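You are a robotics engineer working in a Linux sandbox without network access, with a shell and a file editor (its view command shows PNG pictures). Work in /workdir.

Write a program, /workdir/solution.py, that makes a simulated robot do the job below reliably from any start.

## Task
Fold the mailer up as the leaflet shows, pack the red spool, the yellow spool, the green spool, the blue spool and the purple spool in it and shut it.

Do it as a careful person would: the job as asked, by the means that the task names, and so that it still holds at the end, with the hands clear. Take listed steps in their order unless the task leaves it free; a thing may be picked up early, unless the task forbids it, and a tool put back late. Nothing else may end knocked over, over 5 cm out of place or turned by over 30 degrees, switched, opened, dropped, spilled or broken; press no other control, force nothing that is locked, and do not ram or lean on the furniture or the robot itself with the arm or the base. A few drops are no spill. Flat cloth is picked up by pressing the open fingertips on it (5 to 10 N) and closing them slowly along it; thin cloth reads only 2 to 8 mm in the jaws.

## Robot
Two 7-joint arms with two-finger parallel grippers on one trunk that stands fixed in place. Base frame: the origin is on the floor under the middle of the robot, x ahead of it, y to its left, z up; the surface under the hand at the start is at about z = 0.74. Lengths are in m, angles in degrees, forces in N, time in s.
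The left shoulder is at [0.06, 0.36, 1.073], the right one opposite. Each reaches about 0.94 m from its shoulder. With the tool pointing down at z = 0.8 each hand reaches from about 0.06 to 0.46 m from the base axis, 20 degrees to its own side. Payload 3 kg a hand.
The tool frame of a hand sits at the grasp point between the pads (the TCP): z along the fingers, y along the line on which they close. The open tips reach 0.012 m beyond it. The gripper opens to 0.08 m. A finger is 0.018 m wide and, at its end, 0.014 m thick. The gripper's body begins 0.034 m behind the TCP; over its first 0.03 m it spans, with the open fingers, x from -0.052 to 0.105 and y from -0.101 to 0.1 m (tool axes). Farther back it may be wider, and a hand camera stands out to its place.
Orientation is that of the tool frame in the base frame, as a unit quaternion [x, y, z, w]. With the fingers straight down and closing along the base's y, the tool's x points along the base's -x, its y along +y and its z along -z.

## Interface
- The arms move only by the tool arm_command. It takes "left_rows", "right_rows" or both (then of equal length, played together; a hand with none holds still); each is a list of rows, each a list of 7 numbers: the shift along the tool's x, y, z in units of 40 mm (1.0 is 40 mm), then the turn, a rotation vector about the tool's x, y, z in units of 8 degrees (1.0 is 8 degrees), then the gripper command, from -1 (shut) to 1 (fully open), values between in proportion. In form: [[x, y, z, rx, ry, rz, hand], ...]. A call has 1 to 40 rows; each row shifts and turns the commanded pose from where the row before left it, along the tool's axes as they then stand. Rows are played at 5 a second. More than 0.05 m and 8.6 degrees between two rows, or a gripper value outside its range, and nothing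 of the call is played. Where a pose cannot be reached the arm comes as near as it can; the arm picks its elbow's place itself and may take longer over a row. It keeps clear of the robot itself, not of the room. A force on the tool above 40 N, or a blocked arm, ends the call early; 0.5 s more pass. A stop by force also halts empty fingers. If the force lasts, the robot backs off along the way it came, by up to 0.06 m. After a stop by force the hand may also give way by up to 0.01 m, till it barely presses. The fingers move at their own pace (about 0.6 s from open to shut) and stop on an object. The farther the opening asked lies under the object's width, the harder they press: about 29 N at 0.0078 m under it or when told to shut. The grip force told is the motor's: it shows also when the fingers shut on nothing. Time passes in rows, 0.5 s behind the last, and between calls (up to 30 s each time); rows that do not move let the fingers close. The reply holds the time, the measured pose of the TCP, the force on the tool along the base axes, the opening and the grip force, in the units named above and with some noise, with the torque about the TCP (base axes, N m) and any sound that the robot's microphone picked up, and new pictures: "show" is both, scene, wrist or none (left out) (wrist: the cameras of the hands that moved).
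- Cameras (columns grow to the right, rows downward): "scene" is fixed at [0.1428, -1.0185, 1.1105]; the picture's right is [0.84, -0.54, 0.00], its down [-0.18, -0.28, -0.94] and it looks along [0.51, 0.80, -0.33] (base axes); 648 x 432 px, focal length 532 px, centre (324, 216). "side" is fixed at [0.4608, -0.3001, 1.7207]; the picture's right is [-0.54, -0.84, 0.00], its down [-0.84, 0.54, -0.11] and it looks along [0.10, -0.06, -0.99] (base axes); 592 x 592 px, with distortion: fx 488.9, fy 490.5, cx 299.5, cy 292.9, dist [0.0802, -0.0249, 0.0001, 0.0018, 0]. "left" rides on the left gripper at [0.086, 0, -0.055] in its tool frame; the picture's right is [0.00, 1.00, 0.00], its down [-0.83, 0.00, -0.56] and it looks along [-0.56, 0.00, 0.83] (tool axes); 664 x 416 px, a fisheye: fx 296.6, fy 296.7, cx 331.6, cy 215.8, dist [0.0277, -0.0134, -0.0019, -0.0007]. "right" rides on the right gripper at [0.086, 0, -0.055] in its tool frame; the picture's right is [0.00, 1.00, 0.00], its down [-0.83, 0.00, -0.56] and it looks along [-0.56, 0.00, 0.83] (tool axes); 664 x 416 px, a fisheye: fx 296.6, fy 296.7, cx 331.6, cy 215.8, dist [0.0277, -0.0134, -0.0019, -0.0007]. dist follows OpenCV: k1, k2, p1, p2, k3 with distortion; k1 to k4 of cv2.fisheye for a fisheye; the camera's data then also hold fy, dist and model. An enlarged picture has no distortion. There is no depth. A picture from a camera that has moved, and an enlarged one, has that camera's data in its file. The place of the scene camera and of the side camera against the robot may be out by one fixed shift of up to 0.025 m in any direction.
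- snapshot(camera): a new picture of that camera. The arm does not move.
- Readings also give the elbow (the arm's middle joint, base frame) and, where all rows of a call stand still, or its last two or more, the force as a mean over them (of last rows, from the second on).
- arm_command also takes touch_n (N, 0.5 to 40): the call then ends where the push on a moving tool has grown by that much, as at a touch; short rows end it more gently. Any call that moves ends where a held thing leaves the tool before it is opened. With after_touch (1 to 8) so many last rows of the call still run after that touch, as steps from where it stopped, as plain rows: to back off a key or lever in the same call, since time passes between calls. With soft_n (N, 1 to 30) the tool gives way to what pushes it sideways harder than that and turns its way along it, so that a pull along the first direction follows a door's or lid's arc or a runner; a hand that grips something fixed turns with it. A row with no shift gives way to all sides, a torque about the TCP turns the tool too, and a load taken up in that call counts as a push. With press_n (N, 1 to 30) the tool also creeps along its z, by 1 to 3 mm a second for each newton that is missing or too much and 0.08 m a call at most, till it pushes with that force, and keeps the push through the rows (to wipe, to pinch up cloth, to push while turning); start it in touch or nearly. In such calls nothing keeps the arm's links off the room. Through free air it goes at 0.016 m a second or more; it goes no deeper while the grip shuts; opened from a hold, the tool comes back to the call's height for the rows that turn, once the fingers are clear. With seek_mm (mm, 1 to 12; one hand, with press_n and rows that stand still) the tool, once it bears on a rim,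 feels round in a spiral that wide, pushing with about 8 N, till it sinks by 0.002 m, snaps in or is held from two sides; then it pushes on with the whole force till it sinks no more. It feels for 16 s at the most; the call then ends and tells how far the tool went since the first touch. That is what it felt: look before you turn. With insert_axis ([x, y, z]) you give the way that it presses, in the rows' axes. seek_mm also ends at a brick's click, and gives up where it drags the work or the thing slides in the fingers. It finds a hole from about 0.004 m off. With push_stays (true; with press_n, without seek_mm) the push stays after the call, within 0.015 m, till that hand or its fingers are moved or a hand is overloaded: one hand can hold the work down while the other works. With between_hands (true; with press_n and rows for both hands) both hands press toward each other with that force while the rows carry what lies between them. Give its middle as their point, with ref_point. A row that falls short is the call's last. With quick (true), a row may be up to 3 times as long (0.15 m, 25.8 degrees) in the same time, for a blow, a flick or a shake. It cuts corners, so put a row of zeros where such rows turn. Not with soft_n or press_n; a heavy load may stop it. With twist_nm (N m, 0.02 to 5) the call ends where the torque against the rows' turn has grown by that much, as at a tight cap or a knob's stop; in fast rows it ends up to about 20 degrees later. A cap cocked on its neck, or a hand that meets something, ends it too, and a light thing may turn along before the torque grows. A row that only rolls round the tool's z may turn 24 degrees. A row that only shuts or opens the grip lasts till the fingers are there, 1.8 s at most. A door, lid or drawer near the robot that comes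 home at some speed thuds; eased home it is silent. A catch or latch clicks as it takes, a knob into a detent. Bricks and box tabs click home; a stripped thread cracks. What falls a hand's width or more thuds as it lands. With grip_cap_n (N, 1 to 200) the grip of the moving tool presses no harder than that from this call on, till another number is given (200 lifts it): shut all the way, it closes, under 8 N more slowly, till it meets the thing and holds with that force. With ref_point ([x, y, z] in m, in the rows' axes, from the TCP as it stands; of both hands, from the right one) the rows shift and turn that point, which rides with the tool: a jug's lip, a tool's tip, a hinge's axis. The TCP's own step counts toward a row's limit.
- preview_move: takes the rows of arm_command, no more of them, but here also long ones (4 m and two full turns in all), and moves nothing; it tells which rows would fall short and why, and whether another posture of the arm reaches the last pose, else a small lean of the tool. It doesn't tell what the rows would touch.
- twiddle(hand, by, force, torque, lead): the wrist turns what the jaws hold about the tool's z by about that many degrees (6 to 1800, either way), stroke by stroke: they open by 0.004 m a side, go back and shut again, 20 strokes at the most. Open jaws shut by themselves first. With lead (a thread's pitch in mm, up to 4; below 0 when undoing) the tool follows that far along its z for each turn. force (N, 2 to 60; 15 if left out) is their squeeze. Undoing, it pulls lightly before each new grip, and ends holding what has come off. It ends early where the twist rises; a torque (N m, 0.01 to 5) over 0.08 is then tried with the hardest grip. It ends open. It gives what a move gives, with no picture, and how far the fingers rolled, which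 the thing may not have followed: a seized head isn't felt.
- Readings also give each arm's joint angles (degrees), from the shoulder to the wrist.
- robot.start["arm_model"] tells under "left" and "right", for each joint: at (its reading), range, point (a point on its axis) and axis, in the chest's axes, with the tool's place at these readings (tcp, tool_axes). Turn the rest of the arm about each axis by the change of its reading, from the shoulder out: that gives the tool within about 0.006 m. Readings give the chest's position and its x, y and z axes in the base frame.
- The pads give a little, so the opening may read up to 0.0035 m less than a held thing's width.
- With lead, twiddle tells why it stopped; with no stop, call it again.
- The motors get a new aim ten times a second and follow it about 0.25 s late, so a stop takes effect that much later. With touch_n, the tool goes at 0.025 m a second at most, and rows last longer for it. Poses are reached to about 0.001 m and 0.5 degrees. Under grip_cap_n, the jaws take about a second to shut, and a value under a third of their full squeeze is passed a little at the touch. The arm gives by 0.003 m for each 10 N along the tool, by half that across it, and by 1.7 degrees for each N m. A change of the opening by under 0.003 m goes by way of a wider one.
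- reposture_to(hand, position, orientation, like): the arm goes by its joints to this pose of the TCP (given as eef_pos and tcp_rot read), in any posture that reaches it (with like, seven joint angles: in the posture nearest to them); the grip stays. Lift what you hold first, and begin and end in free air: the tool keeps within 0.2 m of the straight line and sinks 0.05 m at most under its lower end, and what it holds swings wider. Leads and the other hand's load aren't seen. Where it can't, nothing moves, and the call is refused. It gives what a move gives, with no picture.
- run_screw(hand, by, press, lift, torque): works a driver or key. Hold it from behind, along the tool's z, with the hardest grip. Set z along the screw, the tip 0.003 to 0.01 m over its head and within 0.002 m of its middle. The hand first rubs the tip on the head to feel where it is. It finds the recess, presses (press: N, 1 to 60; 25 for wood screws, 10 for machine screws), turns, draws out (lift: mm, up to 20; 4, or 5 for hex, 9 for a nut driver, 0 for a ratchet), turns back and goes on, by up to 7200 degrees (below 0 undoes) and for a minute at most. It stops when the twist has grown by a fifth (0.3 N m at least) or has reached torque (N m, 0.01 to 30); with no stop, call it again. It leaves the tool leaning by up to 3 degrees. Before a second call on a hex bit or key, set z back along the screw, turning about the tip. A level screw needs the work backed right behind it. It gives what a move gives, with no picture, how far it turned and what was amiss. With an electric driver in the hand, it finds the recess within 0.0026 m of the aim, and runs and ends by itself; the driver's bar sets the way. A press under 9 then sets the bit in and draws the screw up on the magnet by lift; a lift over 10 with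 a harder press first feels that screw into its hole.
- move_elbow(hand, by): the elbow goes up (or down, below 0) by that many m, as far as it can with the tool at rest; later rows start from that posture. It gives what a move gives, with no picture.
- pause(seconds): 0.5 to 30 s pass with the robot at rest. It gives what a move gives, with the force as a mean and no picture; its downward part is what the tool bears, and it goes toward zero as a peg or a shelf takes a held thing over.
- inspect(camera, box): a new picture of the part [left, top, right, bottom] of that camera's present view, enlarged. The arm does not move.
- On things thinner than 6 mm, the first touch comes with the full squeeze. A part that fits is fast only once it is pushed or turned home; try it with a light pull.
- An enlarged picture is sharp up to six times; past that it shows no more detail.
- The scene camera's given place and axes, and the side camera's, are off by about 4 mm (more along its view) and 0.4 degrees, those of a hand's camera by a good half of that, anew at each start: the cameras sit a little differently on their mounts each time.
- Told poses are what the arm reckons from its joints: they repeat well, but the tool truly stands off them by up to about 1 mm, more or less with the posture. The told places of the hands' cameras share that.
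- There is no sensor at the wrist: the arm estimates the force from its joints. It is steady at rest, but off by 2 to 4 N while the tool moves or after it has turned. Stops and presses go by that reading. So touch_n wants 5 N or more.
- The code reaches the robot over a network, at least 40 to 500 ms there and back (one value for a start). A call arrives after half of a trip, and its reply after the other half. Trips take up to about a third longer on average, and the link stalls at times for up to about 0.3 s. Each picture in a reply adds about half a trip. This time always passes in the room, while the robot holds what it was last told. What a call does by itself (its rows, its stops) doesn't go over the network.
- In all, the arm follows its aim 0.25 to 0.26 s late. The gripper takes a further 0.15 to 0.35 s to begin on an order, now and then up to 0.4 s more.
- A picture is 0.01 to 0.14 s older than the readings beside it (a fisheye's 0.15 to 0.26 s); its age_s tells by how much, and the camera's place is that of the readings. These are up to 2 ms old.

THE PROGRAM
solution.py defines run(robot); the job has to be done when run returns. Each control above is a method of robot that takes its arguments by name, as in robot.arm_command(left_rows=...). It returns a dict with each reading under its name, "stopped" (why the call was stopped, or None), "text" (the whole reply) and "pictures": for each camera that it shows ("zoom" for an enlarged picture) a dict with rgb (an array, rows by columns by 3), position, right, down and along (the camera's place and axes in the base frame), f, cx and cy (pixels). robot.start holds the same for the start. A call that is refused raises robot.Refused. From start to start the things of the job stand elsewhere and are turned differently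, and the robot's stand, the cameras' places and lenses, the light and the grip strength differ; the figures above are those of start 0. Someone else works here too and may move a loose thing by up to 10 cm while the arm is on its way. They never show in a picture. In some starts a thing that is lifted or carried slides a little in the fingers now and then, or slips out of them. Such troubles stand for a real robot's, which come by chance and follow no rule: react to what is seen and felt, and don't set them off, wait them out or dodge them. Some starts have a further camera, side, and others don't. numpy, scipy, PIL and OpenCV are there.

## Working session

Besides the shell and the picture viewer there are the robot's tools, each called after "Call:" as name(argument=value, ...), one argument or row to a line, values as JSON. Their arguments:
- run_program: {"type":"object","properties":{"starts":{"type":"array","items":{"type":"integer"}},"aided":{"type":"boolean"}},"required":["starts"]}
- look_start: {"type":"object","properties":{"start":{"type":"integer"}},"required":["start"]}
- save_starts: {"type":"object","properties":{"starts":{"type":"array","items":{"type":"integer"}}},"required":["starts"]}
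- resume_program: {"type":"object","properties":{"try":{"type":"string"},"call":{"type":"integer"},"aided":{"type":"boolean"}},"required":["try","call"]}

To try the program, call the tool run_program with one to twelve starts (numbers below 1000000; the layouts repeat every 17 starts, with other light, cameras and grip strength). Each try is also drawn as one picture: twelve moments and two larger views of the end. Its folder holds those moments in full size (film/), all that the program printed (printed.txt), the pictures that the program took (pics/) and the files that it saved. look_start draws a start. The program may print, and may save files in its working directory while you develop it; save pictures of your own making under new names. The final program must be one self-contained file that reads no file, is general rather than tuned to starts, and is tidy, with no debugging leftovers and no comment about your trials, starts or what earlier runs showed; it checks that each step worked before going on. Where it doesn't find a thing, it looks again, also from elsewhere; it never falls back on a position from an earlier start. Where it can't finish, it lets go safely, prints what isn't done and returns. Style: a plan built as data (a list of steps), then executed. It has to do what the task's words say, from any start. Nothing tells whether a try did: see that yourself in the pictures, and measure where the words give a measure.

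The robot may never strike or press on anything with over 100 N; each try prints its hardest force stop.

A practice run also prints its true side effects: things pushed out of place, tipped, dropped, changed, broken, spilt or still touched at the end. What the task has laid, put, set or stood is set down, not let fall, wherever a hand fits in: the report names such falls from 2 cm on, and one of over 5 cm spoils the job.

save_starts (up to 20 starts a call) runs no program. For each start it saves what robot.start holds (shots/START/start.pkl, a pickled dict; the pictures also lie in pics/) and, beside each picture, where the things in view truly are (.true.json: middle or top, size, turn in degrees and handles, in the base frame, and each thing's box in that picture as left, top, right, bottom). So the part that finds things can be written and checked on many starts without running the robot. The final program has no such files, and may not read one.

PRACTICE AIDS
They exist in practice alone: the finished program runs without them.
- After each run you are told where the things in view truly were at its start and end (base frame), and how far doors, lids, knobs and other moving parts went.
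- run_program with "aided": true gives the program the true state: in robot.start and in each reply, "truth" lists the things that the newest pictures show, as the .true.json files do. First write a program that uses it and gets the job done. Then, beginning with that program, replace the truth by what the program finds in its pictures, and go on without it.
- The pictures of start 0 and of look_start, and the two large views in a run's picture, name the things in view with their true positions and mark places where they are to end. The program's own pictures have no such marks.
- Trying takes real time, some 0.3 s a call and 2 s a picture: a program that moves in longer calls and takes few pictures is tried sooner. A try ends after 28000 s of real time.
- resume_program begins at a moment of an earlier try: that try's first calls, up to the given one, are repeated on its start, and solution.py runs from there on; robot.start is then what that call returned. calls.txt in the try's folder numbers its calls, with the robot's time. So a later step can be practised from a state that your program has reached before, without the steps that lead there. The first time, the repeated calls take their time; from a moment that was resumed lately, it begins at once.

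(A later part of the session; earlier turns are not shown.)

Call:
resume_program(
  try="052_start28",
  call=132,
  aided=true,
)

```text
start 28: the program ran to its end; ended at 272 s after 44 calls; force stops 0; side effects: sample box back is still touched; sample box lid is still touched; picture: runs/054_start28/film.png
truly, at the start (base frame, m): mailer middle [0.593, -0.32, 0.742], turned -68.0 degrees; red spool middle [0.451, -0.486, 0.751], turned 153.0 degrees; mailer inside top [0.595, -0.319, 0.743], turned -68.0 degrees; yellow spool middle [0.518, -0.505, 0.751], turned 12.0 degrees; green spool middle [0.643, -0.509, 0.751], turned -2.0 degrees; blue spool middle [0.473, -0.162, 0.751], turned -63.0 degrees; purple spool middle [0.595, -0.114, 0.751], turned 56.0 degrees; mailer left back ear middle [0.634, -0.181, 0.742], turned to 0.0 degrees (shut 90.0, open 0.0); mailer left side middle [0.551, -0.213, 0.742], turned to -0.0 degrees (shut 90.0, open 0.0); mailer left lid wing middle [0.719, -0.159, 0.742], turned to 0.0 degrees (shut 90.0, open 0.0); mailer left front ear middle [0.466, -0.247, 0.742], turned to -0.0 degrees (shut 90.0, open 0.0); dobby lag middle [0.335, -0.72, 0.747], turned -180.0 degrees; mailer back wall middle [0.676, -0.287, 0.742], turned to -0.0 degrees (shut 90.0, open 0.0); mailer lid middle [0.754, -0.256, 0.742], turned to 0.1 degrees (shut 90.0, open 0.0); mailer right front ear middle [0.55, -0.459, 0.742], turned to -0.0 degrees (shut 90.0, open 0.0); mailer inner wall middle [0.462, -0.371, 0.742], turned to 0.0 degrees (shut 90.0, open 0.0)
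truly, at the end (base frame, m): mailer middle [0.482, -0.178, 0.742], turned -90.0 degrees; red spool middle [0.451, -0.486, 0.751], turned 153.0 degrees; mailer inside top [0.484, -0.178, 0.743], turned -90.0 degrees; yellow spool middle [0.72, -0.508, 0.751], turned 12.0 degrees; green spool middle [0.788, -0.471, 0.751], turned -3.0 degrees; blue spool middle [0.423, 0.034, 0.751], turned -63.0 degrees; purple spool middle [0.595, 0.029, 0.751], turned 57.0 degrees; mailer front wall middle [0.415, -0.179, 0.764], turned to 89.4 degrees (shut 90.0, open 0.0); mailer inner wall middle [0.422, -0.179, 0.766], turned to 99.1 degrees (shut 90.0, open 0.0); mailer wall top middle [0.418, -0.179, 0.787], turned to 79.9 degrees (shut 90.0, open 0.0); mailer right back ear middle [0.546, -0.245, 0.764], turned to 87.9 degrees (shut 90.0, open 0.0); mailer left front ear middle [0.418, -0.115, 0.765], turned to 89.6 degrees (shut 90.0, open 0.0); mailer back wall middle [0.571, -0.178, 0.741], turned to -0.1 degrees (shut 90.0, open 0.0); mailer right lid wing middle [0.658, -0.282, 0.742], turned to 0.4 degrees (shut 90.0, open 0.0); mailer lid middle [0.655, -0.178, 0.742], turned to 0.2 degrees (shut 90.0, open 0.0); mailer left side middle [0.482, -0.086, 0.764], turned to 88.7 degrees (shut 90.0, open 0.0)
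truly, parts that move: mailer left back ear turns from 90 (shut) to 0 (open) degrees: 0 at the start, 0 to 89.3 on the way, 89.3 at the end; mailer left side turns from 90 (shut) to 0 (open) degrees: -0 at the start, -0 to 88.7 on the way, 88.7 at the end; mailer left lid wing turns from 90 (shut) to 0 (open) degrees: 0 at the start, 0 to 0 on the way, 0 at the end; mailer left front ear turns from 90 (shut) to 0 (open) degrees: -0 at the start, -0 to 108.2 on the way, 89.6 at the end; mailer back wall turns from 90 (shut) to 0 (open) degrees: -0 at the start, -0.1 to 0.2 on the way, -0.1 at the end; mailer lid turns from 90 (shut) to 0 (open) degrees: 0.1 at the start, -0 to 0.2 on the way, 0.2 at the end; mailer right front ear turns from 90 (shut) to 0 (open) degrees: -0 at the start, -0 to 103.1 on the way, 89.6 at the end; mailer inner wall turns from 90 (shut) to 0 (open) degrees: 0 at the start, 0 to 108.2 on the way, 99.1 at the end
```

```bash
cd /workdir; ./lg 054 | cut -d'|' -f1,2| cut -c1-135 | tail -n +12
```

```text
 look145 l 0.97 err [1.7 0.6 -0 ] 483,-178,-0 fw16 wt3 ls79 lfe73 rs76 rfe71
 .146 237s 481,-179,0 fw14 wt3 lfe73 rs78 t0 | [-5 -210 17] F[-6 -3 2] o42 j-23 
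 .147 238s 481,-179,0 fw14 wt3 lfe73 rs78 t0 | [-7 -210 17] F[-5 -2 2] o42 j-23 
 .148 239s 481,-178,0 fw17 wt3 lfe73 rs78 rfe71 t0 | [-4 -191 21] F[-7 -8 3] o41 j-21 
 .149 240s 482,-179,0 fw22 wt12 iw8 lfe73 rs78 rfe71 t0 | [-5 -179 39] F[-7 -14 6] o40 j-20 
 .150 242s 483,-179,0 fw20 wt37 iw16 lfe73 rs78 rfe71 t0 | [-5 -160 52] F[-5 -10 7] o41 j-20 
 .151 243s 483,-179,0 fw31 wt45 iw14 lfe73 rs78 rfe71 t0 | [-5 -144 57] F[-4 -9 5] o41 j-19 
 .152 244s 483,-179,0 fw48 wt50 iw13 lfe75 rs76 rfe76 t0 | [-5 -122 67] F[-6 -8 3] o42 j-18 
 .153 245s 483,-179,0 fw69 wt51 iw12 lfe82 rs76 rfe83 t0 | [-5 -98 70] F[-6 -6 3] o42 j-18 
 .154 246s 483,-179,0 fw85 wt52 iw12 lfe100 rs77 rfe96 t0 | [-5 -79 65] F[-7 -7 8] o42 j-18 
 look156 l r 0.67 err [-0.6 0.3 0.1] 482,-179,0 fw84 wt68 iw12 ls77 lfe86 rs78 rfe86
 .157 248s 483,-179,0 wt63 iw14 lfe108 rfe103 t0 | [-5 -71 56] F[-8 -5 10] o42 j-19 
 .158 250s 483,-179,0 wt78 iw13 lfe105 rfe99 t0 | [-5 -66 49] F[-8 -8 10] o37 j-19 
 .159 251s 483,-179,0 wt81 iw13 lfe97 rfe96 t0 | [-4 -54 47] F[-4 -7 5] o37 j-19 
 .160 252s 483,-179,0 wt98 iw16 lfe93 rfe93 t0 | [-5 -50 35] F[-6 -4 7] o38 j-19 
 .161 254s 483,-179,0 wt98 iw35 t0 | [-5 -52 25] F[-7 -5 9] o32 j-20 
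 .162 255s 483,-179,0 wt98 iw47 t0 | [-5 -52 13] F[-5 -6 7] o32 j-20 
 .163 256s 483,-179,0 wt98 iw50 t0 | [-5 -52 10] F[-5 -6 7] o32 j-20 
 .164 258s 482,-179,0 wt97 iw61 t0 | [-5 -55 8] F[-1 -1 3] o25 j-20 
 .165 259s 481,-178,0 wt75 iw95 t0 | [-4 -59 9] F[-4 1 6] o16 j-21 
 .166 260s 482,-178,0 wt72 iw108 t0 | [-4 -64 9] F[-5 -5 8] o9 j-20 
 .167 262s 482,-178,0 wt77 iw102 t0 | [-5 -62 8] F[-5 -3 3] o16 j-20 
 .168 263s 482,-178,0 wt79 iw102 t0 | [-5 -63 11] F[-8 -6 3] o9 j-20 
 .169 265s 482,-178,0 wt79 iw102 t0 | [-5 -63 11] F[-8 -6 3] o9 j-20 
13.7
 .170 266s 482,-178,0 wt79 iw102 t0 | [-5 -63 11] F[-10 -8 10] o9 j-20 
 TEXT heard: click, click
 .171 266s 482,-178,0 wt80 iw100 t0 | [-5 -63 10] F[-13 -9 15] o9 j-20 
 .172 268s 482,-178,0 wt80 iw100 t0 | [-4 -63 9] F[-10 -9 17] o9 j-20 
 .173 268s 482,-178,0 wt80 iw100 t0 | [-3 -63 7] F[-9 -8 17] o9 j-20 
 .174 270s 482,-178,0 wt80 iw99 t0 | [-5 -62 5] F[-5 -3 1] o30 j-20 
 .175 271s 482,-178,0 wt80 iw99 t0 | [-5 -62 7] F[-5 -4 1] o30 j-20 
 .176 272s 482,-178,0 wt80 iw99 t0 | [-5 -62 7] F[-5 -4 1] o30 j-20 
```

```bash
cd /workdir && ./lg 050_start28 | sed -n '/## pack the yellow/,/## pack the blue/p' | cut -c1-150 | head -24;  ./lg 050_start31 | sed -n '/## fold the wings/,/## pack the red/p' | cut -c1-150;  ./lg 050_start31 | sed -n '/## shut/,$p' | cut -c1-150
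```

```text
## pack the yellow spool 199 401
 .200 403s 480,-176,1 wt85 iw94 bw41 f51 lw102 rw104 t0 | [-137 -27 290] F[-2 -1 0] o80 j-1 | [336 229 76] F[1 -1 -0] o64 j-12
 spools r yellow[-0.8 -3.7] green[-1.4 -0.8]
 .202 406s 480,-176,1 wt85 iw94 bw41 f51 lw102 rw104 t0 | [-137 -28 290] F[-2 -1 1] o80 j-1 | [340 234 7] F[-1 -1 1] o37 j-13
 .203 410s 480,-176,1 wt85 iw94 bw41 t0 | [-137 -27 290] F[-2 -1 1] o80 j-1 | [0 -7 64] F[1 -2 -0] o37 j-17
 .204 413s 481,-176,1 wt85 iw94 bw41 t0 | [-137 -28 290] F[-2 -0 -0] o80 j-1 | [1 -9 74] F[1 -1 -0] o45 j-15
 spools r red[2.9 7.9]
 look206 r 0.85 err [0.5 0.7 -0.4] 482,-175,1 wt84 iw94 bw38 l8 f51 lw102 rw103
 .207 416s 481,-176,1 wt85 iw94 bw41 lw102 rw104 t0 | [-137 -28 290] F[-2 -1 -0] o80 j-1 | [241 -10 79] F[-1 -2 0] o64 j-7
TROUBLE Couldn't pack the yellow spool: the yellow spool isn't in the box [('pack', 946), ('require', 1085)]
 .208 417s 481,-176,1 wt85 iw94 bw41 lw102 rw104 t0 | [-137 -28 290] F[-2 -1 -0] o80 j-1 | [240 -10 80] F[-0 -2 0] o64 j-7
 .209 420s 481,-176,1 wt85 iw94 bw41 lw102 rw104 t0 | [-137 -28 290] F[-2 -0 -1] o80 j-1 | [241 -11 159] F[0 -2 1] o64 j4
 .210 422s 481,-176,1 wt85 iw94 bw41 l8 f51 lw102 t0 | [-137 -28 290] F[-2 -1 -1] o80 j-1 | [447 101 214] F[1 -1 0] o70 j-2
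 .211 425s 481,-176,1 bw41 lw102 rw104 t0 | [-376 47 215] F[-4 -3 -0] o70 j1 | [446 101 214] F[-0 -2 0] o70 j-2
 .212 427s 481,-176,1 wt85 iw94 bw41 l8 f51 lw102 t0 | [-137 -29 289] F[-1 -3 -1] o80 j-2 | [272 -56 290] F[0 -1 1] o80 j9
 look216 l r 0.88 err [0.7 0.5 -0.4] 482,-176,1 fw86 wt85 iw94 bw42 l9 f52 lw103 rw107
 .217 431s 481,-176,1 wt85 iw94 bw41 t0 | [-0 -5 75] F[-6 -3 2] o64 j-18 | [273 -55 290] F[0 -1 1] o80 j9
 spools l red[1.7 -2 ] yellow[4.2 -2.8]
 .219 434s 477,-176,0 wt85 iw94 bw41 t0 | [0 -1 7] F[-4 -5 2] o37 j-20 | [273 -47 290] F[1 -2 0] o80 j9
 .220 437s 477,-176,0 wt85 iw94 bw41 t0 | [1 -4 64] F[-6 -3 -1] o37 j-19 | [273 -47 290] F[-1 -1 0] o80 j9
 .221 441s 477,-176,0 wt85 iw94 bw41 t0 | [-0 -4 75] F[-5 -3 1] o45 j-18 | [273 -46 290] F[0 0 0] o80 j9
 spools l red[2.2 -2.3] yellow[4.3 -2.8]
 look223 l 0.86 err [1.9 -0.9 0 ] 479,-177,0 fw87 wt84 iw94 bw40 l8 f51 lw102 rw104
 .224 443s 477,-176,0 wt85 iw94 bw41 l7 lw102 t0 | [-240 -11 79] F[-4 -4 0] o64 j-15 | [273 -46 290] F[-1 -0 0] o80 j9
## fold the wings and the flap in 175 375
 .176 382s 484,-242,-7 bw43 l8 rbe94 t0 | [-113 149 95] F[2 -1 -3] o3 j23 | [113 150 95] F[2 -1 -0] o3 j-20
 .177 387s 483,-242,-7 bw43 l8 rbe94 rw110 t0 | [-113 150 95] F[3 0 -4] o3 j23 | [78 131 111] F[-2 0 -1] o3 j-54
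 .178 390s 483,-242,-7 bw43 l8 rbe94 rw111 t0 | [-113 150 95] F[2 -0 -5] o3 j23 | [77 131 111] F[-3 1 -1] o3 j-54
 .179 399s 484,-241,-7 bw42 l9 rbe94 rw118 t0 | [-114 150 95] F[-3 0 -2] o3 j23 | [79 142 102] F[5 -0 -1] o34 j-18
 .180 401s 484,-242,-7 bw43 l8 rbe94 rw172 t0 | [-114 150 95] F[-3 -0 -3] o3 j23 | [72 148 97] F[4 -1 -1] o5 j-19
 .181 407s 483,-242,-7 bw42 l9 lw112 rbe94 rw172 t1 | [-77 131 111] F[-5 2 -1] o3 j1 | [71 149 97] F[5 -1 -2] o5 j-19
 .182 409s 483,-242,-7 bw42 l9 lw112 rbe94 rw172 t1 | [-77 132 111] F[-3 1 -2] o3 j1 | [71 149 97] F[4 -0 -1] o5 j-19
 .183 419s 486,-243,-10 bw40 l10 lw98 rbe94 rw172 t2 | [-93 139 102] F[-14 -1 -2] o33 j24 | [69 151 97] F[15 1 -2] o5 j-19
 .184 421s 486,-245,-8 bw42 l8 lw172 rbe94 rw172 t1 | [-85 149 97] F[-14 -1 -4] o3 j24 | [73 148 97] F[16 -0 -2] o5 j-19
 .185 430s 483,-258,-7 bw43 l8 lw172 rbe94 rw104 t1 | [-87 147 97] F[-1 -1 -2] o3 j24 | [33 191 149] F[-4 -1 2] o3 j11
 .186 432s 483,-258,-7 bw43 l8 lw172 rbe94 rw104 t1 | [-87 147 97] F[-2 -1 -2] o3 j24 | [33 191 149] F[-4 -1 3] o3 j11
 .187 436s 483,-257,-7 bw44 l9 f103 lw172 rbe94 rw104 t1 | [-86 147 97] F[1 -2 -4] o3 j24 | [35 152 140] F[-1 -1 4] o3 j138
 .188 438s 484,-256,-7 bw44 l8 f54 lw172 rbe94 rw104 t0 | [-85 147 97] F[-2 -1 -3] o3 j24 | [35 167 154] F[-2 -3 2] o3 j60
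 .189 441s 484,-257,-7 bw45 l7 f54 lw104 rbe94 rw104 t0 | [-157 140 102] F[0 -1 -3] o33 j25 | [34 167 154] F[-3 -2 2] o3 j60
 .190 444s 484,-257,-7 bw45 l7 f52 lw104 rw104 t0 | [-157 140 101] F[1 0 -4] o33 j25 | [33 153 201] F[-4 -3 1] o25 j58
 .191 449s 484,-257,-7 bw44 l7 f52 lw104 rbe94 rw104 t0 | [-185 67 216] F[1 -2 -3] o60 j-9 | [156 68 215] F[3 1 -3] o60 j1
 look193 l r 0.84 err [0.7 0.9 -0 ] 485,-256,-7 wt87 iw93 bw44 l8 f56 ls93 lbe94 lw102 rbe97 rw102
## pack the red spool 193 449
## shut the lid 233 533
 .234 536s 484,-257,-7 bw44 l7 f51 lw104 rbe94 rw104 t0 | [-170 71 216] F[-1 -1 -4] o60 j-10 | [169 70 214] F[1 2 -1] o60 j-0
 look236 l r 0.83 err [0.8 0.9 0 ] 485,-256,-7 wt87 iw93 bw43 l9 f56 ls93 lbe93 lw104 rs93 rbe98 rw104
 .237 541s 484,-257,-7 wt86 iw93 bw44 l7 f51 rw104 t0 | [-108 -69 56] F[-1 1 -3] o80 j-69 | [29 215 215] F[3 4 -3] o0 j-8
 .238 542s 484,-257,-7 wt86 iw93 bw44 l7 f51 rw104 t0 | [-108 -67 46] F[-5 -1 10] o79 j-66 | [29 215 216] F[3 5 -3] o0 j-8
 .239 548s 484,-258,-7 bw91 l52 f51 lw103 rbe94 rw103 t0 | [-108 -68 46] F[-5 -2 10] o79 j-66 | [17 45 81] F[5 5 -4] o80 j-6
 .240 550s 481,-258,-8 wt86 iw93 bw91 l50 f51 rbe94 rw103 t0 | [-15 -108 76] F[-0 -1 -3] o76 j-28 | [16 48 80] F[3 4 -2] o80 j-6
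 look241 l 0.88 err [-1.3 0.9 0.6] 480,-257,-7 iw93 bw91 l50 f51 ls95 lw104 rs95 rbe94 rw104
 .242 554s 476,-258,-9 wt86 iw93 bw91 l67 f51 rbe94 rw103 t0 | [-13 -104 76] F[1 -0 -4] o76 j-28 | [17 42 56] F[3 4 -1] o80 j-6
 .243 558s 483,-259,-8 wt86 iw93 bw89 l72 f107 rbe94 rw103 t0 | [-15 -59 60] F[-2 -3 -2] o76 j-27 | [18 35 56] F[4 7 -5] o80 j-6
 .244 560s 483,-259,-8 wt86 iw93 bw89 l78 f102 rbe94 rw103 t0 | [-16 -62 51] F[-1 -2 -4] o76 j-27 | [18 36 47] F[4 8 1] o80 j-7
 .245 561s 480,-259,-8 wt86 iw93 bw87 l81 f93 rbe94 rw103 t0 | [-16 -99 59] F[-2 2 -4] o76 j-29 | [18 37 46] F[5 5 0] o80 j-7
 .246 563s 481,-259,-8 wt86 iw93 bw87 l90 f89 rw103 t0 | [-16 -101 59] F[-1 2 -4] o76 j-29 | [18 39 35] F[4 1 -2] o80 j-7
 .247 564s 482,-259,-8 wt86 iw93 bw87 l93 f86 rw103 t0 | [-16 -102 59] F[-1 1 -4] o76 j-29 | [18 39 30] F[4 1 1] o80 j-7
 .248 568s 482,-259,-8 wt86 iw93 bw87 l94 f86 rw103 t0 | [-16 -101 59] F[-1 1 -5] o76 j-29 | [18 39 29] F[4 2 -1] o80 j-7
 .249 570s 482,-259,-8 wt86 iw93 bw87 l94 f86 t0 | [-16 -101 59] F[-2 2 -4] o76 j-29 | [18 45 101] F[2 3 -4] o80 j-5
 .250 572s 482,-259,-8 bw87 l94 lw103 rw103 t0 | [-172 68 213] F[2 -0 -5] o60 j-8 | [169 69 214] F[1 3 -3] o60 j1
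 look252 l r 0.88 err [1.2 0.2 0.1] 483,-259,-8 iw93 bw88 l94 f88 ls99 lw103 rs99 rbe94 rw103
## take the hands away 252 572
 .253 575s 482,-259,-8 bw87 l94 lw103 rw103 t0 | [-172 68 213] F[1 -1 -5] o60 j-8 | [169 69 214] F[1 3 -3] o60 j1
 .254 577s 482,-259,-8 bw87 l94 lw103 rw103 t0 | [-172 68 213] F[2 -1 -5] o60 j-8 | [169 69 214] F[1 3 -3] o60 j1
 .255 579s 482,-259,-8 wt86 bw87 l94 lw103 t0 | [-171 69 213] F[1 -0 -6] o60 j-8 | [343 157 216] F[1 4 -2] o70 j1
 .256 582s 482,-259,-8 bw87 l94 rw103 t0 | [-460 -26 215] F[-0 -2 -5] o70 j0 | [343 157 215] F[1 3 -2] o70 j1
```

```bash
cd /workdir && ./mk && wc -l src/*.py solution.py && cat src/core.py
```

```text
   199 src/carry.py
   228 src/core.py
    88 src/dev.py
   200 src/eyes.py
   311 src/fold.py
   126 src/model.py
   172 src/plan.py
  1324 solution.py
  2648 total
"""Fold a flat mailer into a box, pack five spools in it and shut it.

Lengths are in mm and angles in degrees. Heights are told from the table.
"""
import re
from collections import namedtuple
from contextlib import suppress

import cv2
import numpy as np
from scipy.spatial.transform import Rotation

HANDS = ("left", "right")
OTHER = {"left": "right", "right": "left"}
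SIDE = {"left": -1, "right": 1}
SHOULDER = {"left": (60, 360), "right": (60, -360)}
NEAREST, FARTHEST = 316, 783          # reach from a shoulder with the fingers down
TABLE_Z = 740.0
TIP = 12.0                            # the fingertips stand this far beyond the TCP
FINGER_HALF = 9.0                     # half a finger's width
FINGER = 14.5                         # a finger's thickness at its end
FAST, BRISK, EASY, SLOW, CREEP = 40.0, 22.0, 12.0, 4.5, 1.6    # mm a row
ACROSS, UP = np.array([1.0, 0, 0]), np.array([0, 0, 1.0])


class Trouble(Exception):
    """A step could not be done."""


# ---------------------------------------------------------------- geometry

def cos(a):
    return np.cos(np.radians(a))


def sin(a):
    return np.sin(np.radians(a))


def wrap(a):
    return (a + 180) % 360 - 180


def unit(vectors):
    return vectors / np.maximum(np.linalg.norm(vectors, axis=-1, keepdims=True), 1e-9)


def apart(p, q):
    """Distance along the table."""
    return np.hypot(p[0] - q[0], p[1] - q[1])


def turn(vector):
    return cv2.Rodrigues(np.radians(np.array(vector, float)))[0]


def tool_axes(yaw, lean):
    """Fingers down, turned by yaw from 'camera toward the robot', the wrist leaning along lean."""
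    return turn([-lean[1], lean[0], 0]) @ turn(yaw * UP) @ np.diag([-1.0, 1.0, -1.0])


def aim(tip, yaw=0.0, lean=(0.0, 0.0), opening=0.0, pace=FAST):
    """An aim for a hand: the point between its fingertips, its yaw, lean and opening, and the pace."""
    return np.array([*tip, yaw, *lean, opening, pace], float)


def aim_along(tip, axes, near_yaw, opening, pace=FAST):
    """The aim with these tool axes; of its equal yaws, the one nearest to near_yaw."""
    back = -axes[:, 2]
    lean = unit(back[:2]) * np.degrees(np.arctan2(np.hypot(*back[:2]), back[2]))
    x = turn([lean[1], -lean[0], 0]) @ axes[:, 0]
    yaw = near_yaw + wrap(np.degrees(np.arctan2(-x[1], -x[0])) - near_yaw)
    return aim(tip, yaw, lean, opening, pace)


def changed(a, z=None, opening=None, pace=None):
    a = a.copy()
    for index, value in ((2, z), (6, opening), (7, pace)):
        if value is not None:
            a[index] = value
    return a


def tcp_of(a):
    axes = tool_axes(a[3], a[4:6])
    return a[:3] - TIP * axes[:, 2], axes


def reaches(hand, point):
    distance = apart(point, SHOULDER[hand])
    return (NEAREST < distance) & (distance < FARTHEST)


class Frame:
    """The mailer's own axes: from the middle of its floor, y toward the lid, x to the right."""

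    def __init__(self, x, y, heading):
        self.pose = np.array([x, y, heading], float)
        self.heading = heading
        self.origin = np.array([x, y, 0.0])
        self.axes = turn((heading - 90) * UP)

    def to_base(self, points):
        return self.origin + np.asarray(points, float) @ self.axes.T

    def from_base(self, points):
        return (points - self.origin) @ self.axes

    def aim(self, point, yaw, lean=(0, 0), opening=0.0, pace=FAST, contact=(0, 0)):
        """The aim that puts the fingertips' point contact (told for the upright hand) at point.

        The hand's camera stands toward the mailer's front at yaw 0, and to its right at yaw 90.
        """
        lean = self.axes[:2, :2] @ lean
        offset = turn([-lean[1], lean[0], 0]) @ self.axes @ [*contact, 0]
        return aim(self.to_base(point) - offset, self.heading + yaw, lean, opening, pace)


# ---------------------------------------------------------------- the arms

class Arms:
    """Turns lists of aims into rows, and keeps the newest readings."""

    def __init__(self, robot):
        self.robot = robot
        self.reading = dict(robot.start)
        self.aim = {hand: aim([0, 0, 0], 55 * SIDE[hand], opening=self.opening(hand)) for hand in HANDS}
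        self.trim(*HANDS)

    def note(self, reply):
        self.reading.update(reply)
        return reply

    def opening(self, hand):
        return 1000 * self.reading[hand + "_opening"]

    def force(self, hand):
        return np.array(self.reading[hand + "_wrist_force"])

    def measured(self, hand):
        """Where the hand is, as an aim."""
        axes = Rotation.from_quat(self.reading[hand + "_tcp_rot"]).as_matrix()
        tip = 1000 * np.array(self.reading[hand + "_eef_pos"]) + TIP * axes[:, 2] - TABLE_Z * UP
        return aim_along(tip, axes, self.aim[hand][3], self.aim[hand][6])

    def trim(self, *hands):
        """In free air: take the measured pose as the commanded one, which cancels drift."""
        for hand in hands:
            self.aim[hand] = self.measured(hand)

    def move(self, paths, patience=2):
        """Play {hand: [aim, ...]} together."""
        tracks = {hand: [self.aim[hand]] for hand in paths}
        for i in range(max(map(len, paths.values()), default=0)):
            goals = {hand: path[min(i, len(path) - 1)] for hand, path in paths.items()}
            count = max(self.row_count(tracks[hand][-1], goals[hand]) for hand in paths)
            for hand in paths:
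                between = np.linspace(tracks[hand][-1], goals[hand], count + 1)[1:]
                tracks[hand] += [changed(a, opening=goals[hand][6]) for a in between]
        for first in range(0, max(map(len, tracks.values()), default=0) - 1, 40):
            self.play({hand: track[first:first + 41] for hand, track in tracks.items()}, patience)

    def play(self, tracks, patience):
        """One call. A fingertip that jars on the table stops it, so after a stop it is taken up again, gently."""
        aims = dict(self.aim)
        reply = self.note(self.robot.arm_command(**{hand + "_rows": self.rows(track) for hand, track in tracks.items()}))
        if reply["stopped"]:
            self.trim(*HANDS)
            row = re.search(r"row (\d+)", reply["stopped"])
            rest = {hand: [aims[hand]] for hand in HANDS if hand not in tracks}
            if patience and row:
                rest.update({hand: track[max(int(row[1]) - 2, 0):] for hand, track in tracks.items()})
            self.move({hand: [changed(path[0], pace=SLOW), *(changed(a, pace=FAST) for a in path[1:])]
                       for hand, path in rest.items()}, max(patience - 1, 0))
            if not (patience and row):
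                raise Trouble(reply["stopped"])
        elif "out of reach" in reply["text"]:
            self.trim(*tracks)
            raise Trouble("a pose is out of reach")
        else:
            self.aim.update({hand: changed(track[-1], pace=FAST) for hand, track in tracks.items()})

    def go(self, hand, *aims):
        self.move({hand: aims})

    def travel(self, goals, over):
        """Take {hand: aim} there through free air, crossing no lower than over."""
        paths = {}
        for hand, goal in goals.items():
            now = self.aim[hand]
            paths[hand] = [changed(now, z=max(over, now[2])), changed(goal, z=max(over, goal[2]), pace=FAST), goal]
        self.move(paths)
        self.trim(*goals)

    @staticmethod
    def row_count(a, b):
        rows = max(1, np.linalg.norm(b[:3] - a[:3]) / b[7], np.linalg.norm(b[3:6] - a[3:6]) / 7.6)
        return int(np.ceil(rows - 1e-6))

    @staticmethod
    def rows(track):
        rows = []
        for a, b in zip(track, track[1:]):
            (p, axes), (q, next_axes) = tcp_of(a), tcp_of(b)
            twist = Rotation.from_matrix(axes.T @ next_axes).as_rotvec(degrees=True)
            rows.append([float(v) for v in (*axes.T @ (q - p) / 40, *twist / 8, np.clip(b[6] / 40 - 1, -1, 1))])
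        return rows

    def twist(self):
        """The right forearm's roll. It goes below zero as the elbow goes out."""
        return self.reading["right_joint angles"][4]

    def reposture(self, like):
        """Bring the right arm as near to these joint angles as it gets with its hand where it is."""
        self.note(self.robot.reposture_to(hand="right", position=self.reading["right_eef_pos"],
                                          orientation=self.reading["right_tcp_rot"], like=like))
        self.trim("right")

    def feel_table(self, aims):
        """Take {hand: aim} down till the fingertips touch the table, and tell at what height each hand finds it."""
        self.travel({hand: changed(a, z=4, pace=BRISK) for hand, a in aims.items()}, 0)
        self.move({hand: [changed(a, z=-2.2, pace=CREEP)] for hand, a in aims.items()})
        levels = {hand: self.measured(hand)[2] for hand in aims}
        return {hand: level if level > -1.4 else 0.3 for hand, level in levels.items()}    # else it is past the edge

    def wait(self, seconds):
        self.note(self.robot.pause(seconds=seconds))
```

```bash
cd /workdir && cat src/model.py && cat src/plan.py && cat src/dev.py
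```

```text
# ---------------------------------------------------------------- the mailer's shape

CARD = 2.8            # its thickness
Panel = namedtuple("Panel", "parent crease out outline")    # in the flat blank, in the mailer's axes


def mirrored(*right_half):
    return [*right_half, *((-x, y) for x, y in reversed(right_half))]


def side_panels(hand):
    s, side = SIDE[hand], hand + " side"
    panels = {
        "side": ("floor", (91.5, 0), (1, 0), [(91.5, -63.2), (136.5, -63.2), (136.5, 63.2), (91.5, 63.2)]),
        "back ear": (side, (0, 63.2), (0, 1), [(94.6, 63.2), (134.7, 63.2), (134.7, 95.5), (125, 115), (94.6, 115)]),
        "front ear": (side, (0, -63.2), (0, -1),
                      [(94.6, -122.6), (125, -122.6), (134.7, -102.5), (134.7, -63.2), (94.6, -63.2)]),
        "wing": ("lid", (87, 0), (1, 0), [(87, 117.5), (95, 119), (110, 134), (124.3, 158), (124.3, 213), (87, 227)]),
    }
    return {f"{hand} {name}": Panel(parent, *(np.multiply(points, (s, 1)) for points in shape))
            for name, (parent, *shape) in panels.items()}


PANELS = {
    "floor": Panel(None, None, None, mirrored((91.5, -66.5), (91.5, 66.5))),
    "front wall": Panel("floor", (0, -66.5), (0, -1), mirrored((93, -111.6), (93, -66.5))),
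    "wall top": Panel("front wall", (0, -111.6), (0, -1), mirrored((88.5, -118.5), (88.5, -111.6))),
    "inner wall": Panel("wall top", (0, -118.5), (0, -1),
                        mirrored((33, -162), (34, -165), (67, -165), (68, -162), (86, -162), (88.5, -118.5))),
    "back wall": Panel("floor", (0, 66.5), (0, 1), mirrored((93, 66.5), (93, 112))),
    "lid": Panel("back wall", (0, 112), (0, 1), mirrored((87, 112), (87, 235))),
    "flap": Panel("lid", (0, 235), (0, 1), mirrored((82.5, 235), (71, 271))),
    **side_panels("left"),
    **side_panels("right"),
}
MIDDLE = np.array([0, 53.0, 0])       # of the flat blank

SLOTS = [[(s * 32, -58.5), (s * 68.5, -58.5), (s * 68.5, -62.7), (s * 32, -62.7)] for s in (-1, 1)]
CREASES = list(PANELS)[1:]
FINE = 4              # cells to the mm in the blank's map


def blank_map():
    """Which panel lies where in the flat blank (counted from 1), from (-140, -170) on."""
    cells = np.zeros((445 * FINE, 280 * FINE), np.uint8)
    outlines = [*enumerate((panel.outline for panel in PANELS.values()), 1), *((0, slot) for slot in SLOTS)]
    for number, outline in outlines:
        cv2.fillPoly(cells, [np.int32(np.round(np.add(outline, (140, 170)) * FINE))], number)
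    return cells


def edge_marks(spacing=6):
    """Points along all edges of the flat panels, on both faces: panel, place, and the edge's direction."""
    marks = []
    for index, outline in [*enumerate(panel.outline for panel in PANELS.values()), *((0, slot) for slot in SLOTS)]:
        for p, q in zip(np.array(outline), np.roll(outline, -1, 0)):
            count = int(apart(p, q) / spacing)
            marks += [(index, *(p + (q - p) * (i + 0.5) / count), z, *unit(q - p), 0)
                      for i in range(count) for z in (0, CARD)]
    marks = np.array(marks)
    return marks[:, 0].astype(int), marks[:, 1:4], marks[:, 4:]


BLANK_MAP = blank_map()
MARK_PANEL, MARK_PLACE, MARK_ALONG = edge_marks()


class Shape:
    """The mailer in space, for a state: x, y, heading and the angles of its creases."""

    def __init__(self, state):
        frame = Frame(*state[:3])
        placed = {"floor": (frame.axes, frame.origin)}
        for name, angle in zip(CREASES, state[3:]):
            parent, crease, out, _ = PANELS[name]
            (axes, origin), hinge = placed[parent], np.array([*crease, CARD / 2])
            folded = axes @ turn([angle * out[1], -angle * out[0], 0])
            placed[name] = folded, origin + (axes - folded) @ hinge
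        self.axes, self.origins = map(np.array, zip(*placed.values()))
        self.marks = np.einsum("nij,nj->ni", self.axes[MARK_PANEL], MARK_PLACE) + self.origins[MARK_PANEL]

    def directions(self):
        return np.einsum("nij,nj->ni", self.axes[MARK_PANEL], MARK_ALONG)

    def depth(self, eye, points):
        """How far it is from the eye to the card, in the direction of each point."""
        rays, nearest = unit(points - eye), np.full(len(points), np.inf)
        for number, (axes, origin) in enumerate(zip(self.axes, self.origins), 1):
            start, ways = (eye - origin) @ axes, rays @ axes
            for face in (0, CARD):
                far = (face - start[2]) / (ways[:, 2] + 1e-12)
                column = np.clip((start[0] + far * ways[:, 0] + 140) * FINE + 0.5, 0, 280 * FINE - 1).astype(int)
                row = np.clip((start[1] + far * ways[:, 1] + 170) * FINE + 0.5, 0, 445 * FINE - 1).astype(int)
                nearest = np.where((BLANK_MAP[row, column] == number) & (0 < far) & (far < nearest), far, nearest)
        return nearest


# ---------------------------------------------------------------- the table

CELL = 4
GRID = np.stack(np.mgrid[200:1000:CELL, -820:300:CELL, 0:1], -1)[:, :, 0].astype(float)
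BLANK = mirrored((88, -165), (135, -122), (137, 115), (125, 213), (71, 271))    # a line round the flat blank


def cell_of(point):
    return tuple(np.clip(np.round((point[:2] - GRID[0, 0, :2]) / CELL), 0, np.subtract(GRID.shape[:2], 1)).astype(int))


def cover(frame, *outlines):
    """The table's cells under these outlines, which are told in the mailer's axes."""
    cells = np.zeros(GRID.shape[:2], np.uint8)
    for outline in outlines:
        corners = (frame.to_base([(x, y, 0) for x, y in outline]) - GRID[0, 0]) / CELL
        cv2.fillPoly(cells, [np.int32(corners[:, 1::-1].round())], 1)
    return cells > 0


def room_from(cells):
    """For each of the table's cells, how far it is from these."""
    return cv2.distanceTransform(np.uint8(~cells), cv2.DIST_L2, 5) * CELL


def distance_from(point):
    return apart(np.moveaxis(GRID, -1, 0), point)


# ---------------------------------------------------------------- the job

class Job:
    """What is known of the mailer, the spools and the table."""

    def __init__(self, robot):
        self.arms = Arms(robot)
        self.frame = None
        self.spot = None
        self.angles = dict.fromkeys(CREASES, 0.0)
        self.spools = {}
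        self.picked = {}
        self.cluttered = None
        self.mounts = {hand: np.zeros(6) for hand in HANDS}
        self.wood = {hand: View(hand, robot.start["pictures"][hand], {}).wood for hand in HANDS}

    @staticmethod
    def require(condition, complaint):
        if not condition:
            raise Trouble(complaint)

    def state(self):
        return np.r_[self.frame.pose, [self.angles[name] for name in CREASES]]

    def take(self, state):
        self.frame, self.angles = Frame(*state[:2], wrap(state[2])), dict(zip(CREASES, state[3:]))

    def front_edge(self):
        """How far the inner wall's free edge is from the floor's front crease, and at what slope."""
        shape, index = Shape(self.state()), list(PANELS).index("inner wall")
        _, y, z = self.frame.from_base(shape.origins[index] + shape.axes[index] @ (0, -162, 0))
        return np.hypot(y + 66.5, z), np.degrees(np.arctan2(z, -66.5 - y))

    def view(self, hand):
        picture = self.arms.note(self.arms.robot.snapshot(camera=hand))["pictures"][hand]
        view = View(hand, picture, {h: self.arms.measured(h) for h in HANDS}, self.wood[hand])
        view.mount(self.mounts[hand])
        return view

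    def views_from(self, stations):
        views = []
        for aims in stations:
            self.arms.travel(aims, min(a[2] for a in aims.values()))
            views += map(self.view, aims)
        return views

    def look(self, *hands, loose=(), expect=()):
        self.angles.update(expect)
        doubt = [4, 4, 2, *(8 if name in loose or self.angles[name] > 4 else 0 for name in CREASES)]
        state, _, self.agreement = fit([self.view(hand) for hand in hands], self.state(), self.mounts, doubt)
        self.take(state)

    def look_at_spools(self, hand):
        """Note the spools that stand near this hand, and tell which they are."""
        view = self.view(hand)
        seen = {colour: place for colour, place in find_spools([view], PLACES).items()
                if apart(place, view.eye) < 1.2 * view.eye[2]}
        self.spools.update(seen)
        return seen

    def spool_cells(self, but=None, radius=19):
        cells = np.zeros(GRID.shape[:2], bool)
        for colour, place in self.spools.items():
            if colour != but:
                cells |= distance_from(place) < radius
        return cells

    def is_packed(self, colour):
        x, y, _ = self.frame.from_base([*self.spools[colour], 0])
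        return abs(x) < 66 and -45 < y < 49


def survey(job):
    """Find the blank, the spools and the free part of the table, from several places."""
    views = job.views_from([{"left": aim((420, -60, 290), 0, opening=80), "right": aim((400, -480, 290), 0, opening=80)},
                            {"left": aim((600, -80, 290), -70, opening=80), "right": aim((620, -560, 290), 70, opening=80)}])
    flat = np.zeros(len(CREASES))
    fits = [fit(views, np.r_[pose, flat], job.mounts, np.r_[10, 10, 5, flat], 1)
            for pose in search(views, np.r_[560, -330, 0, flat], (210, 270, 180))]
    state, mounts, agreement = max(fits, key=lambda result: result[2])
    job.require(agreement > 0.7, "the flat mailer isn't to be seen")
    job.take(state)
    job.mounts = mounts
    for view in views:
        view.mount(mounts[view.hand])
    job.spools = find_spools(views, PLACES)
    job.require(len(job.spools) == len(PLACES), "a spool isn't to be seen")
    job.cluttered = find_clutter(views, (room_from(cover(job.frame, BLANK)) < 6) | job.spool_cells(radius=30))


def calibrate(job):
    """See the flat blank from three sides with each hand, which tells how the cameras sit on their mounts."""
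    views = job.views_from([{hand: job.frame.aim((s * x, y, 130), s * yaw) for hand, s in SIDE.items()}
                            for x, y, yaw in ((125, 170, 150), (110, 40, 90), (130, -40, 20))])
    state, mounts, agreement = fit(views, job.state(), job.mounts, np.r_[5, 5, 2, np.zeros(len(CREASES))], 1)
    job.require(agreement > 0.7, "the flat mailer isn't where it was put")
    job.take(state)
    job.mounts = mounts


# Where each spool goes in the box, and the yaw of the hand that sets it down.
PLACES = {"red": (-50, -7, 90), "yellow": (0, -7, 90), "green": (50, -7, 90), "blue": (31, 32, 0), "purple": (-31, 32, 0)}

Step = namedtuple("Step", "name act arguments", defaults=[()])
PLAN = [
    Step("find the things", survey),
    Step("bring the blank between the hands", bring_blank),
    Step("calibrate the cameras", calibrate),
    Step("fold the right side up", fold_side, ["right"]),
    Step("fold the left side up", fold_side, ["left"]),
    Step("fold the left ears in", fold_ears, ["left"]),
    Step("fold the right ears in", fold_ears, ["right"]),
    Step("lift the front wall", lift_front),
    Step("roll the inner wall over", roll_front),
    Step("seat the tabs", seat_front),
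    Step("raise the back wall and the lid", raise_lid),
    Step("fold the wings and the flap in", fold_wings_and_flap),
    *(Step(f"pack the {colour} spool", pack, [colour, *place]) for colour, place in PLACES.items()),
    Step("shut the lid", shut),
]



def let_go(job):
    """Put back a spool that is still held, release the card, and back the hands out, the lower one last."""
    arms = job.arms
    for hand in sorted(HANDS, key=lambda hand: -arms.aim[hand][2]):
        if has_spool(arms, hand):
            colour, place = job.picked[hand]
            put(job, hand, colour, [changed(place, z=70)], place)
        free = changed(arms.aim[hand], opening=40 if 1 < arms.opening(hand) < 40 else None, pace=EASY)
        back = free.copy()
        back[:3] -= 80 * tcp_of(free)[1][:, 2] * (free[2] < OVER_LID - 5)
        with suppress(Trouble):
            arms.go(hand, free, free, free, back)
    unwind_wrist(job)
    for hand in ("right", "left"):
        now = arms.aim[hand]
        arms.travel({hand: ASIDE[hand]}, OVER_LID if job.angles["back wall"] > 15 else now[2])


def find_again(job):
    """Look for the mailer and the spools anew, from higher up."""
    views = job.views_from([{"left": aim((450, -40, 290), -30, opening=80), "right": aim((430, -450, 290), 30, opening=80)}])
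    job.look(*HANDS)
    job.spools.update(find_spools(views, PLACES))


def attempt(job, step):
    """Do a step. After a mishap let go, look again and start it anew. Tells whether it is done."""
    for mishaps in range(3):
        try:
            if mishaps:
                let_go(job)
                if job.frame:
                    find_again(job)
            unwind_wrist(job)
            step.act(job, *step.arguments)
            return True
        except (Trouble, job.arms.robot.Refused) as trouble:
            print(f"Couldn't {step.name}: {trouble}")
    return False


def run(robot):
    job, left_to_do = Job(robot), list(PLAN)
    while left_to_do and attempt(job, left_to_do[0]):
        left_to_do.pop(0)
    if left_to_do:
        print("Not done:", "; ".join(step.name for step in left_to_do))
    attempt(job, Step("take the hands away", let_go))

# ---- development helpers (aided) ----
import pickle, traceback
np.set_printoptions(precision=1,suppress=True,linewidth=200)
TR={}; FRESH=[]; SHOTS=[]; NOW={'step':''}; USE_TRUTH=True; VERBOSE=True
TN={k:'mailer '+k.replace('wing','lid wing').replace('flap','lid flap') for k in CREASES}
AB={k:''.join(w[0] for w in k.split()) for k in CREASES}
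def log(*a): open('log.txt','a').write(' '.join(str(x) for x in a)+'\n')
def _take(r):
    if r.get('truth'):
        FRESH[:]=[t['name'] for t in r['truth']]
        for t in r['truth']: TR[t['name']]=t
def true_frame():
    m=TR['mailer']; c=np.array(m['centre'][:2])*1e3; a=m['yaw']
    return Frame(*c,wrap(a+90))
def true_state():
    ang={k:TR.get(TN[k],{}).get('now',0) for k in CREASES}
    if 'mailer back wall' not in FRESH and 'mailer lid' in FRESH:
        p=true_frame().from_base(np.array(TR['mailer lid']['pivot'])*1e3-TABLE_Z*UP); ang['back wall']=np.degrees(np.arctan2(p[2]-1.4,p[1]-66.5)); TR.setdefault('mailer back wall',{})['now']=ang['back wall']
    return np.r_[true_frame().pose,[ang[k] for k in CREASES]]
def show(st,fresh=True):
    return f"{st[0]:.0f},{st[1]:.0f},{st[2]:.0f} "+' '.join(f"{AB[k]}{v:.0f}" for k,v in zip(CREASES,st[3:]) if abs(v)>1.5 and not (k in TRAY and abs(v-90)<2.5) and (not fresh or TN[k] in FRESH or k=='back wall'))
_note=Arms.note; CALLS=[0]
def note(self,r):
    _take(r); CALLS[0]+=1
    if r.get('stopped'): log('  STOP',r['stopped'][:130])
    extra=[l for l in r.get('text','').split('\n') if l and not l.startswith(('t:','left_','right_','chest','left joints','right joints','stopped in','stops so far')) and 'times; it has' not in l]
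    _note(self,r)
    if not r.get('pictures'):
        if extra: log('  TEXT',' / '.join(extra)[:200])
        if VERBOSE and NOW.get('job') and NOW['job'].frame:
            fr=true_frame() if 'mailer' in TR else NOW['job'].frame
            log(f" .{CALLS[0]} {self.reading['t']:.0f}s",show(true_state())+f" t{TR['mailer']['tilt']}" if 'mailer' in TR else '',*[f"| {fr.from_base(self.measured(h)[:3]).round()} F{(self.force(h)@fr.axes).round()} o{self.opening(h):.0f} j{self.reading[h+'_joint angles'][4]:.0f}" for h in HANDS])
    return r
Arms.note=note
_view=Job.view
def view(self,hand):
    v=_view(self,hand); p=dict(v.picture); p['rgb']=cv2.imencode('.png',p['rgb'])[1]
    rec=dict(step=NOW['step'],call=CALLS[0],hand=hand,picture=p,hands=v.hands,wood=v.wood,mount=self.mounts[hand],truth=true_state() if 'mailer' in TR else None,spools={c:np.array(TR[c+' spool']['centre'])*1e3 for c in PLACES if c+' spool' in TR},prior=self.state() if self.frame else None,look=NOW.get('look'))
    pickle.dump(rec,open('looks.pkl','ab')); return v
Job.view=view
_look=Job.look
def look(self,*hands,**k):
    NOW['look']=(CALLS[0],k)
    try: _look(self,*hands,**k)
    except Trouble as e:
        log('  LOOK TROUBLE',e)
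        if not USE_TRUTH: raise
    finally: NOW['look']=None
    st=self.state()
    if 'mailer' in TR:
        t=true_state(); log(f'  look{CALLS[0]}',*[h[0] for h in hands],f'{self.agreement:.2f} err',(st-t)[:3],show(st,False))
        if USE_TRUTH: self.take(t)
    else: log(f'  look{CALLS[0]}',*[h[0] for h in hands],f'{self.agreement:.2f}',show(st,False))
Job.look=look
_las=Job.look_at_spools
def las(self,hand):
    seen=_las(self,hand); log('  spools',hand[0],*[f"{c}{p-np.array(TR[c+' spool']['centre'][:2])*1e3 if c+' spool' in TR else p.round()}" for c,p in seen.items()]); return seen
Job.look_at_spools=las
_attempt=attempt
def print(*a):
    import builtins,sys
    e=sys.exc_info()[1]
    log('TROUBLE',*[str(x)[:150] for x in a],[(f.name,f.lineno) for f in traceback.extract_tb(e.__traceback__)][1:] if e else '')
def attempt(job,step):
    NOW['step']=step.name; NOW['job']=job; log('##',step.name,CALLS[0],round(job.arms.reading['t']))
    ok=_attempt(job,step)
    if ok and step.act in (survey,calibrate): log('  mounts',*job.mounts.values(),'err',job.frame.pose-true_frame().pose if 'mailer' in TR else '')
    if ok and step.act is bring_blank: log('  spot',job.spot.pose)
    if ok: pickle.dump((step.name,CALLS[0],{k:(v.pose if isinstance(v,Frame) else v) for k,v in vars(job).items() if k!='arms'},job.arms.aim),open('jobs.pkl','ab'))
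    return ok
_run=run
def run(robot):
    _take(robot.start)
    try: _run(robot)
    except Exception: log(traceback.format_exc()[-900:])

_play=Arms.play; CHUNK={}
def play(self,tracks,patience):
    n=CHUNK.get(NOW['step'],40)
    for i in range(0,len(next(iter(tracks.values())))-1,n): _play(self,{h:t[i:i+n+1] for h,t in tracks.items()},patience)
Arms.play=play
def revive(robot,saved):
    _take(robot.start); name,CALLS[0],d,aims=pickle.loads(saved); job=Job.__new__(Job); job.arms=Arms(robot); job.arms.aim=aims
    for k,v in d.items(): setattr(job,k,Frame(*v) if k in('frame','spot') else v)
    for k in CREASES: TR.setdefault(TN[k],{'now':job.angles[k]})
    job.arms.trim(*HANDS); job.arms.travel({h:changed(job.arms.aim[h],z=max(job.arms.aim[h][2],30)) for h in HANDS},0)
    return job,[s.name for s in PLAN].index(name)+1
```

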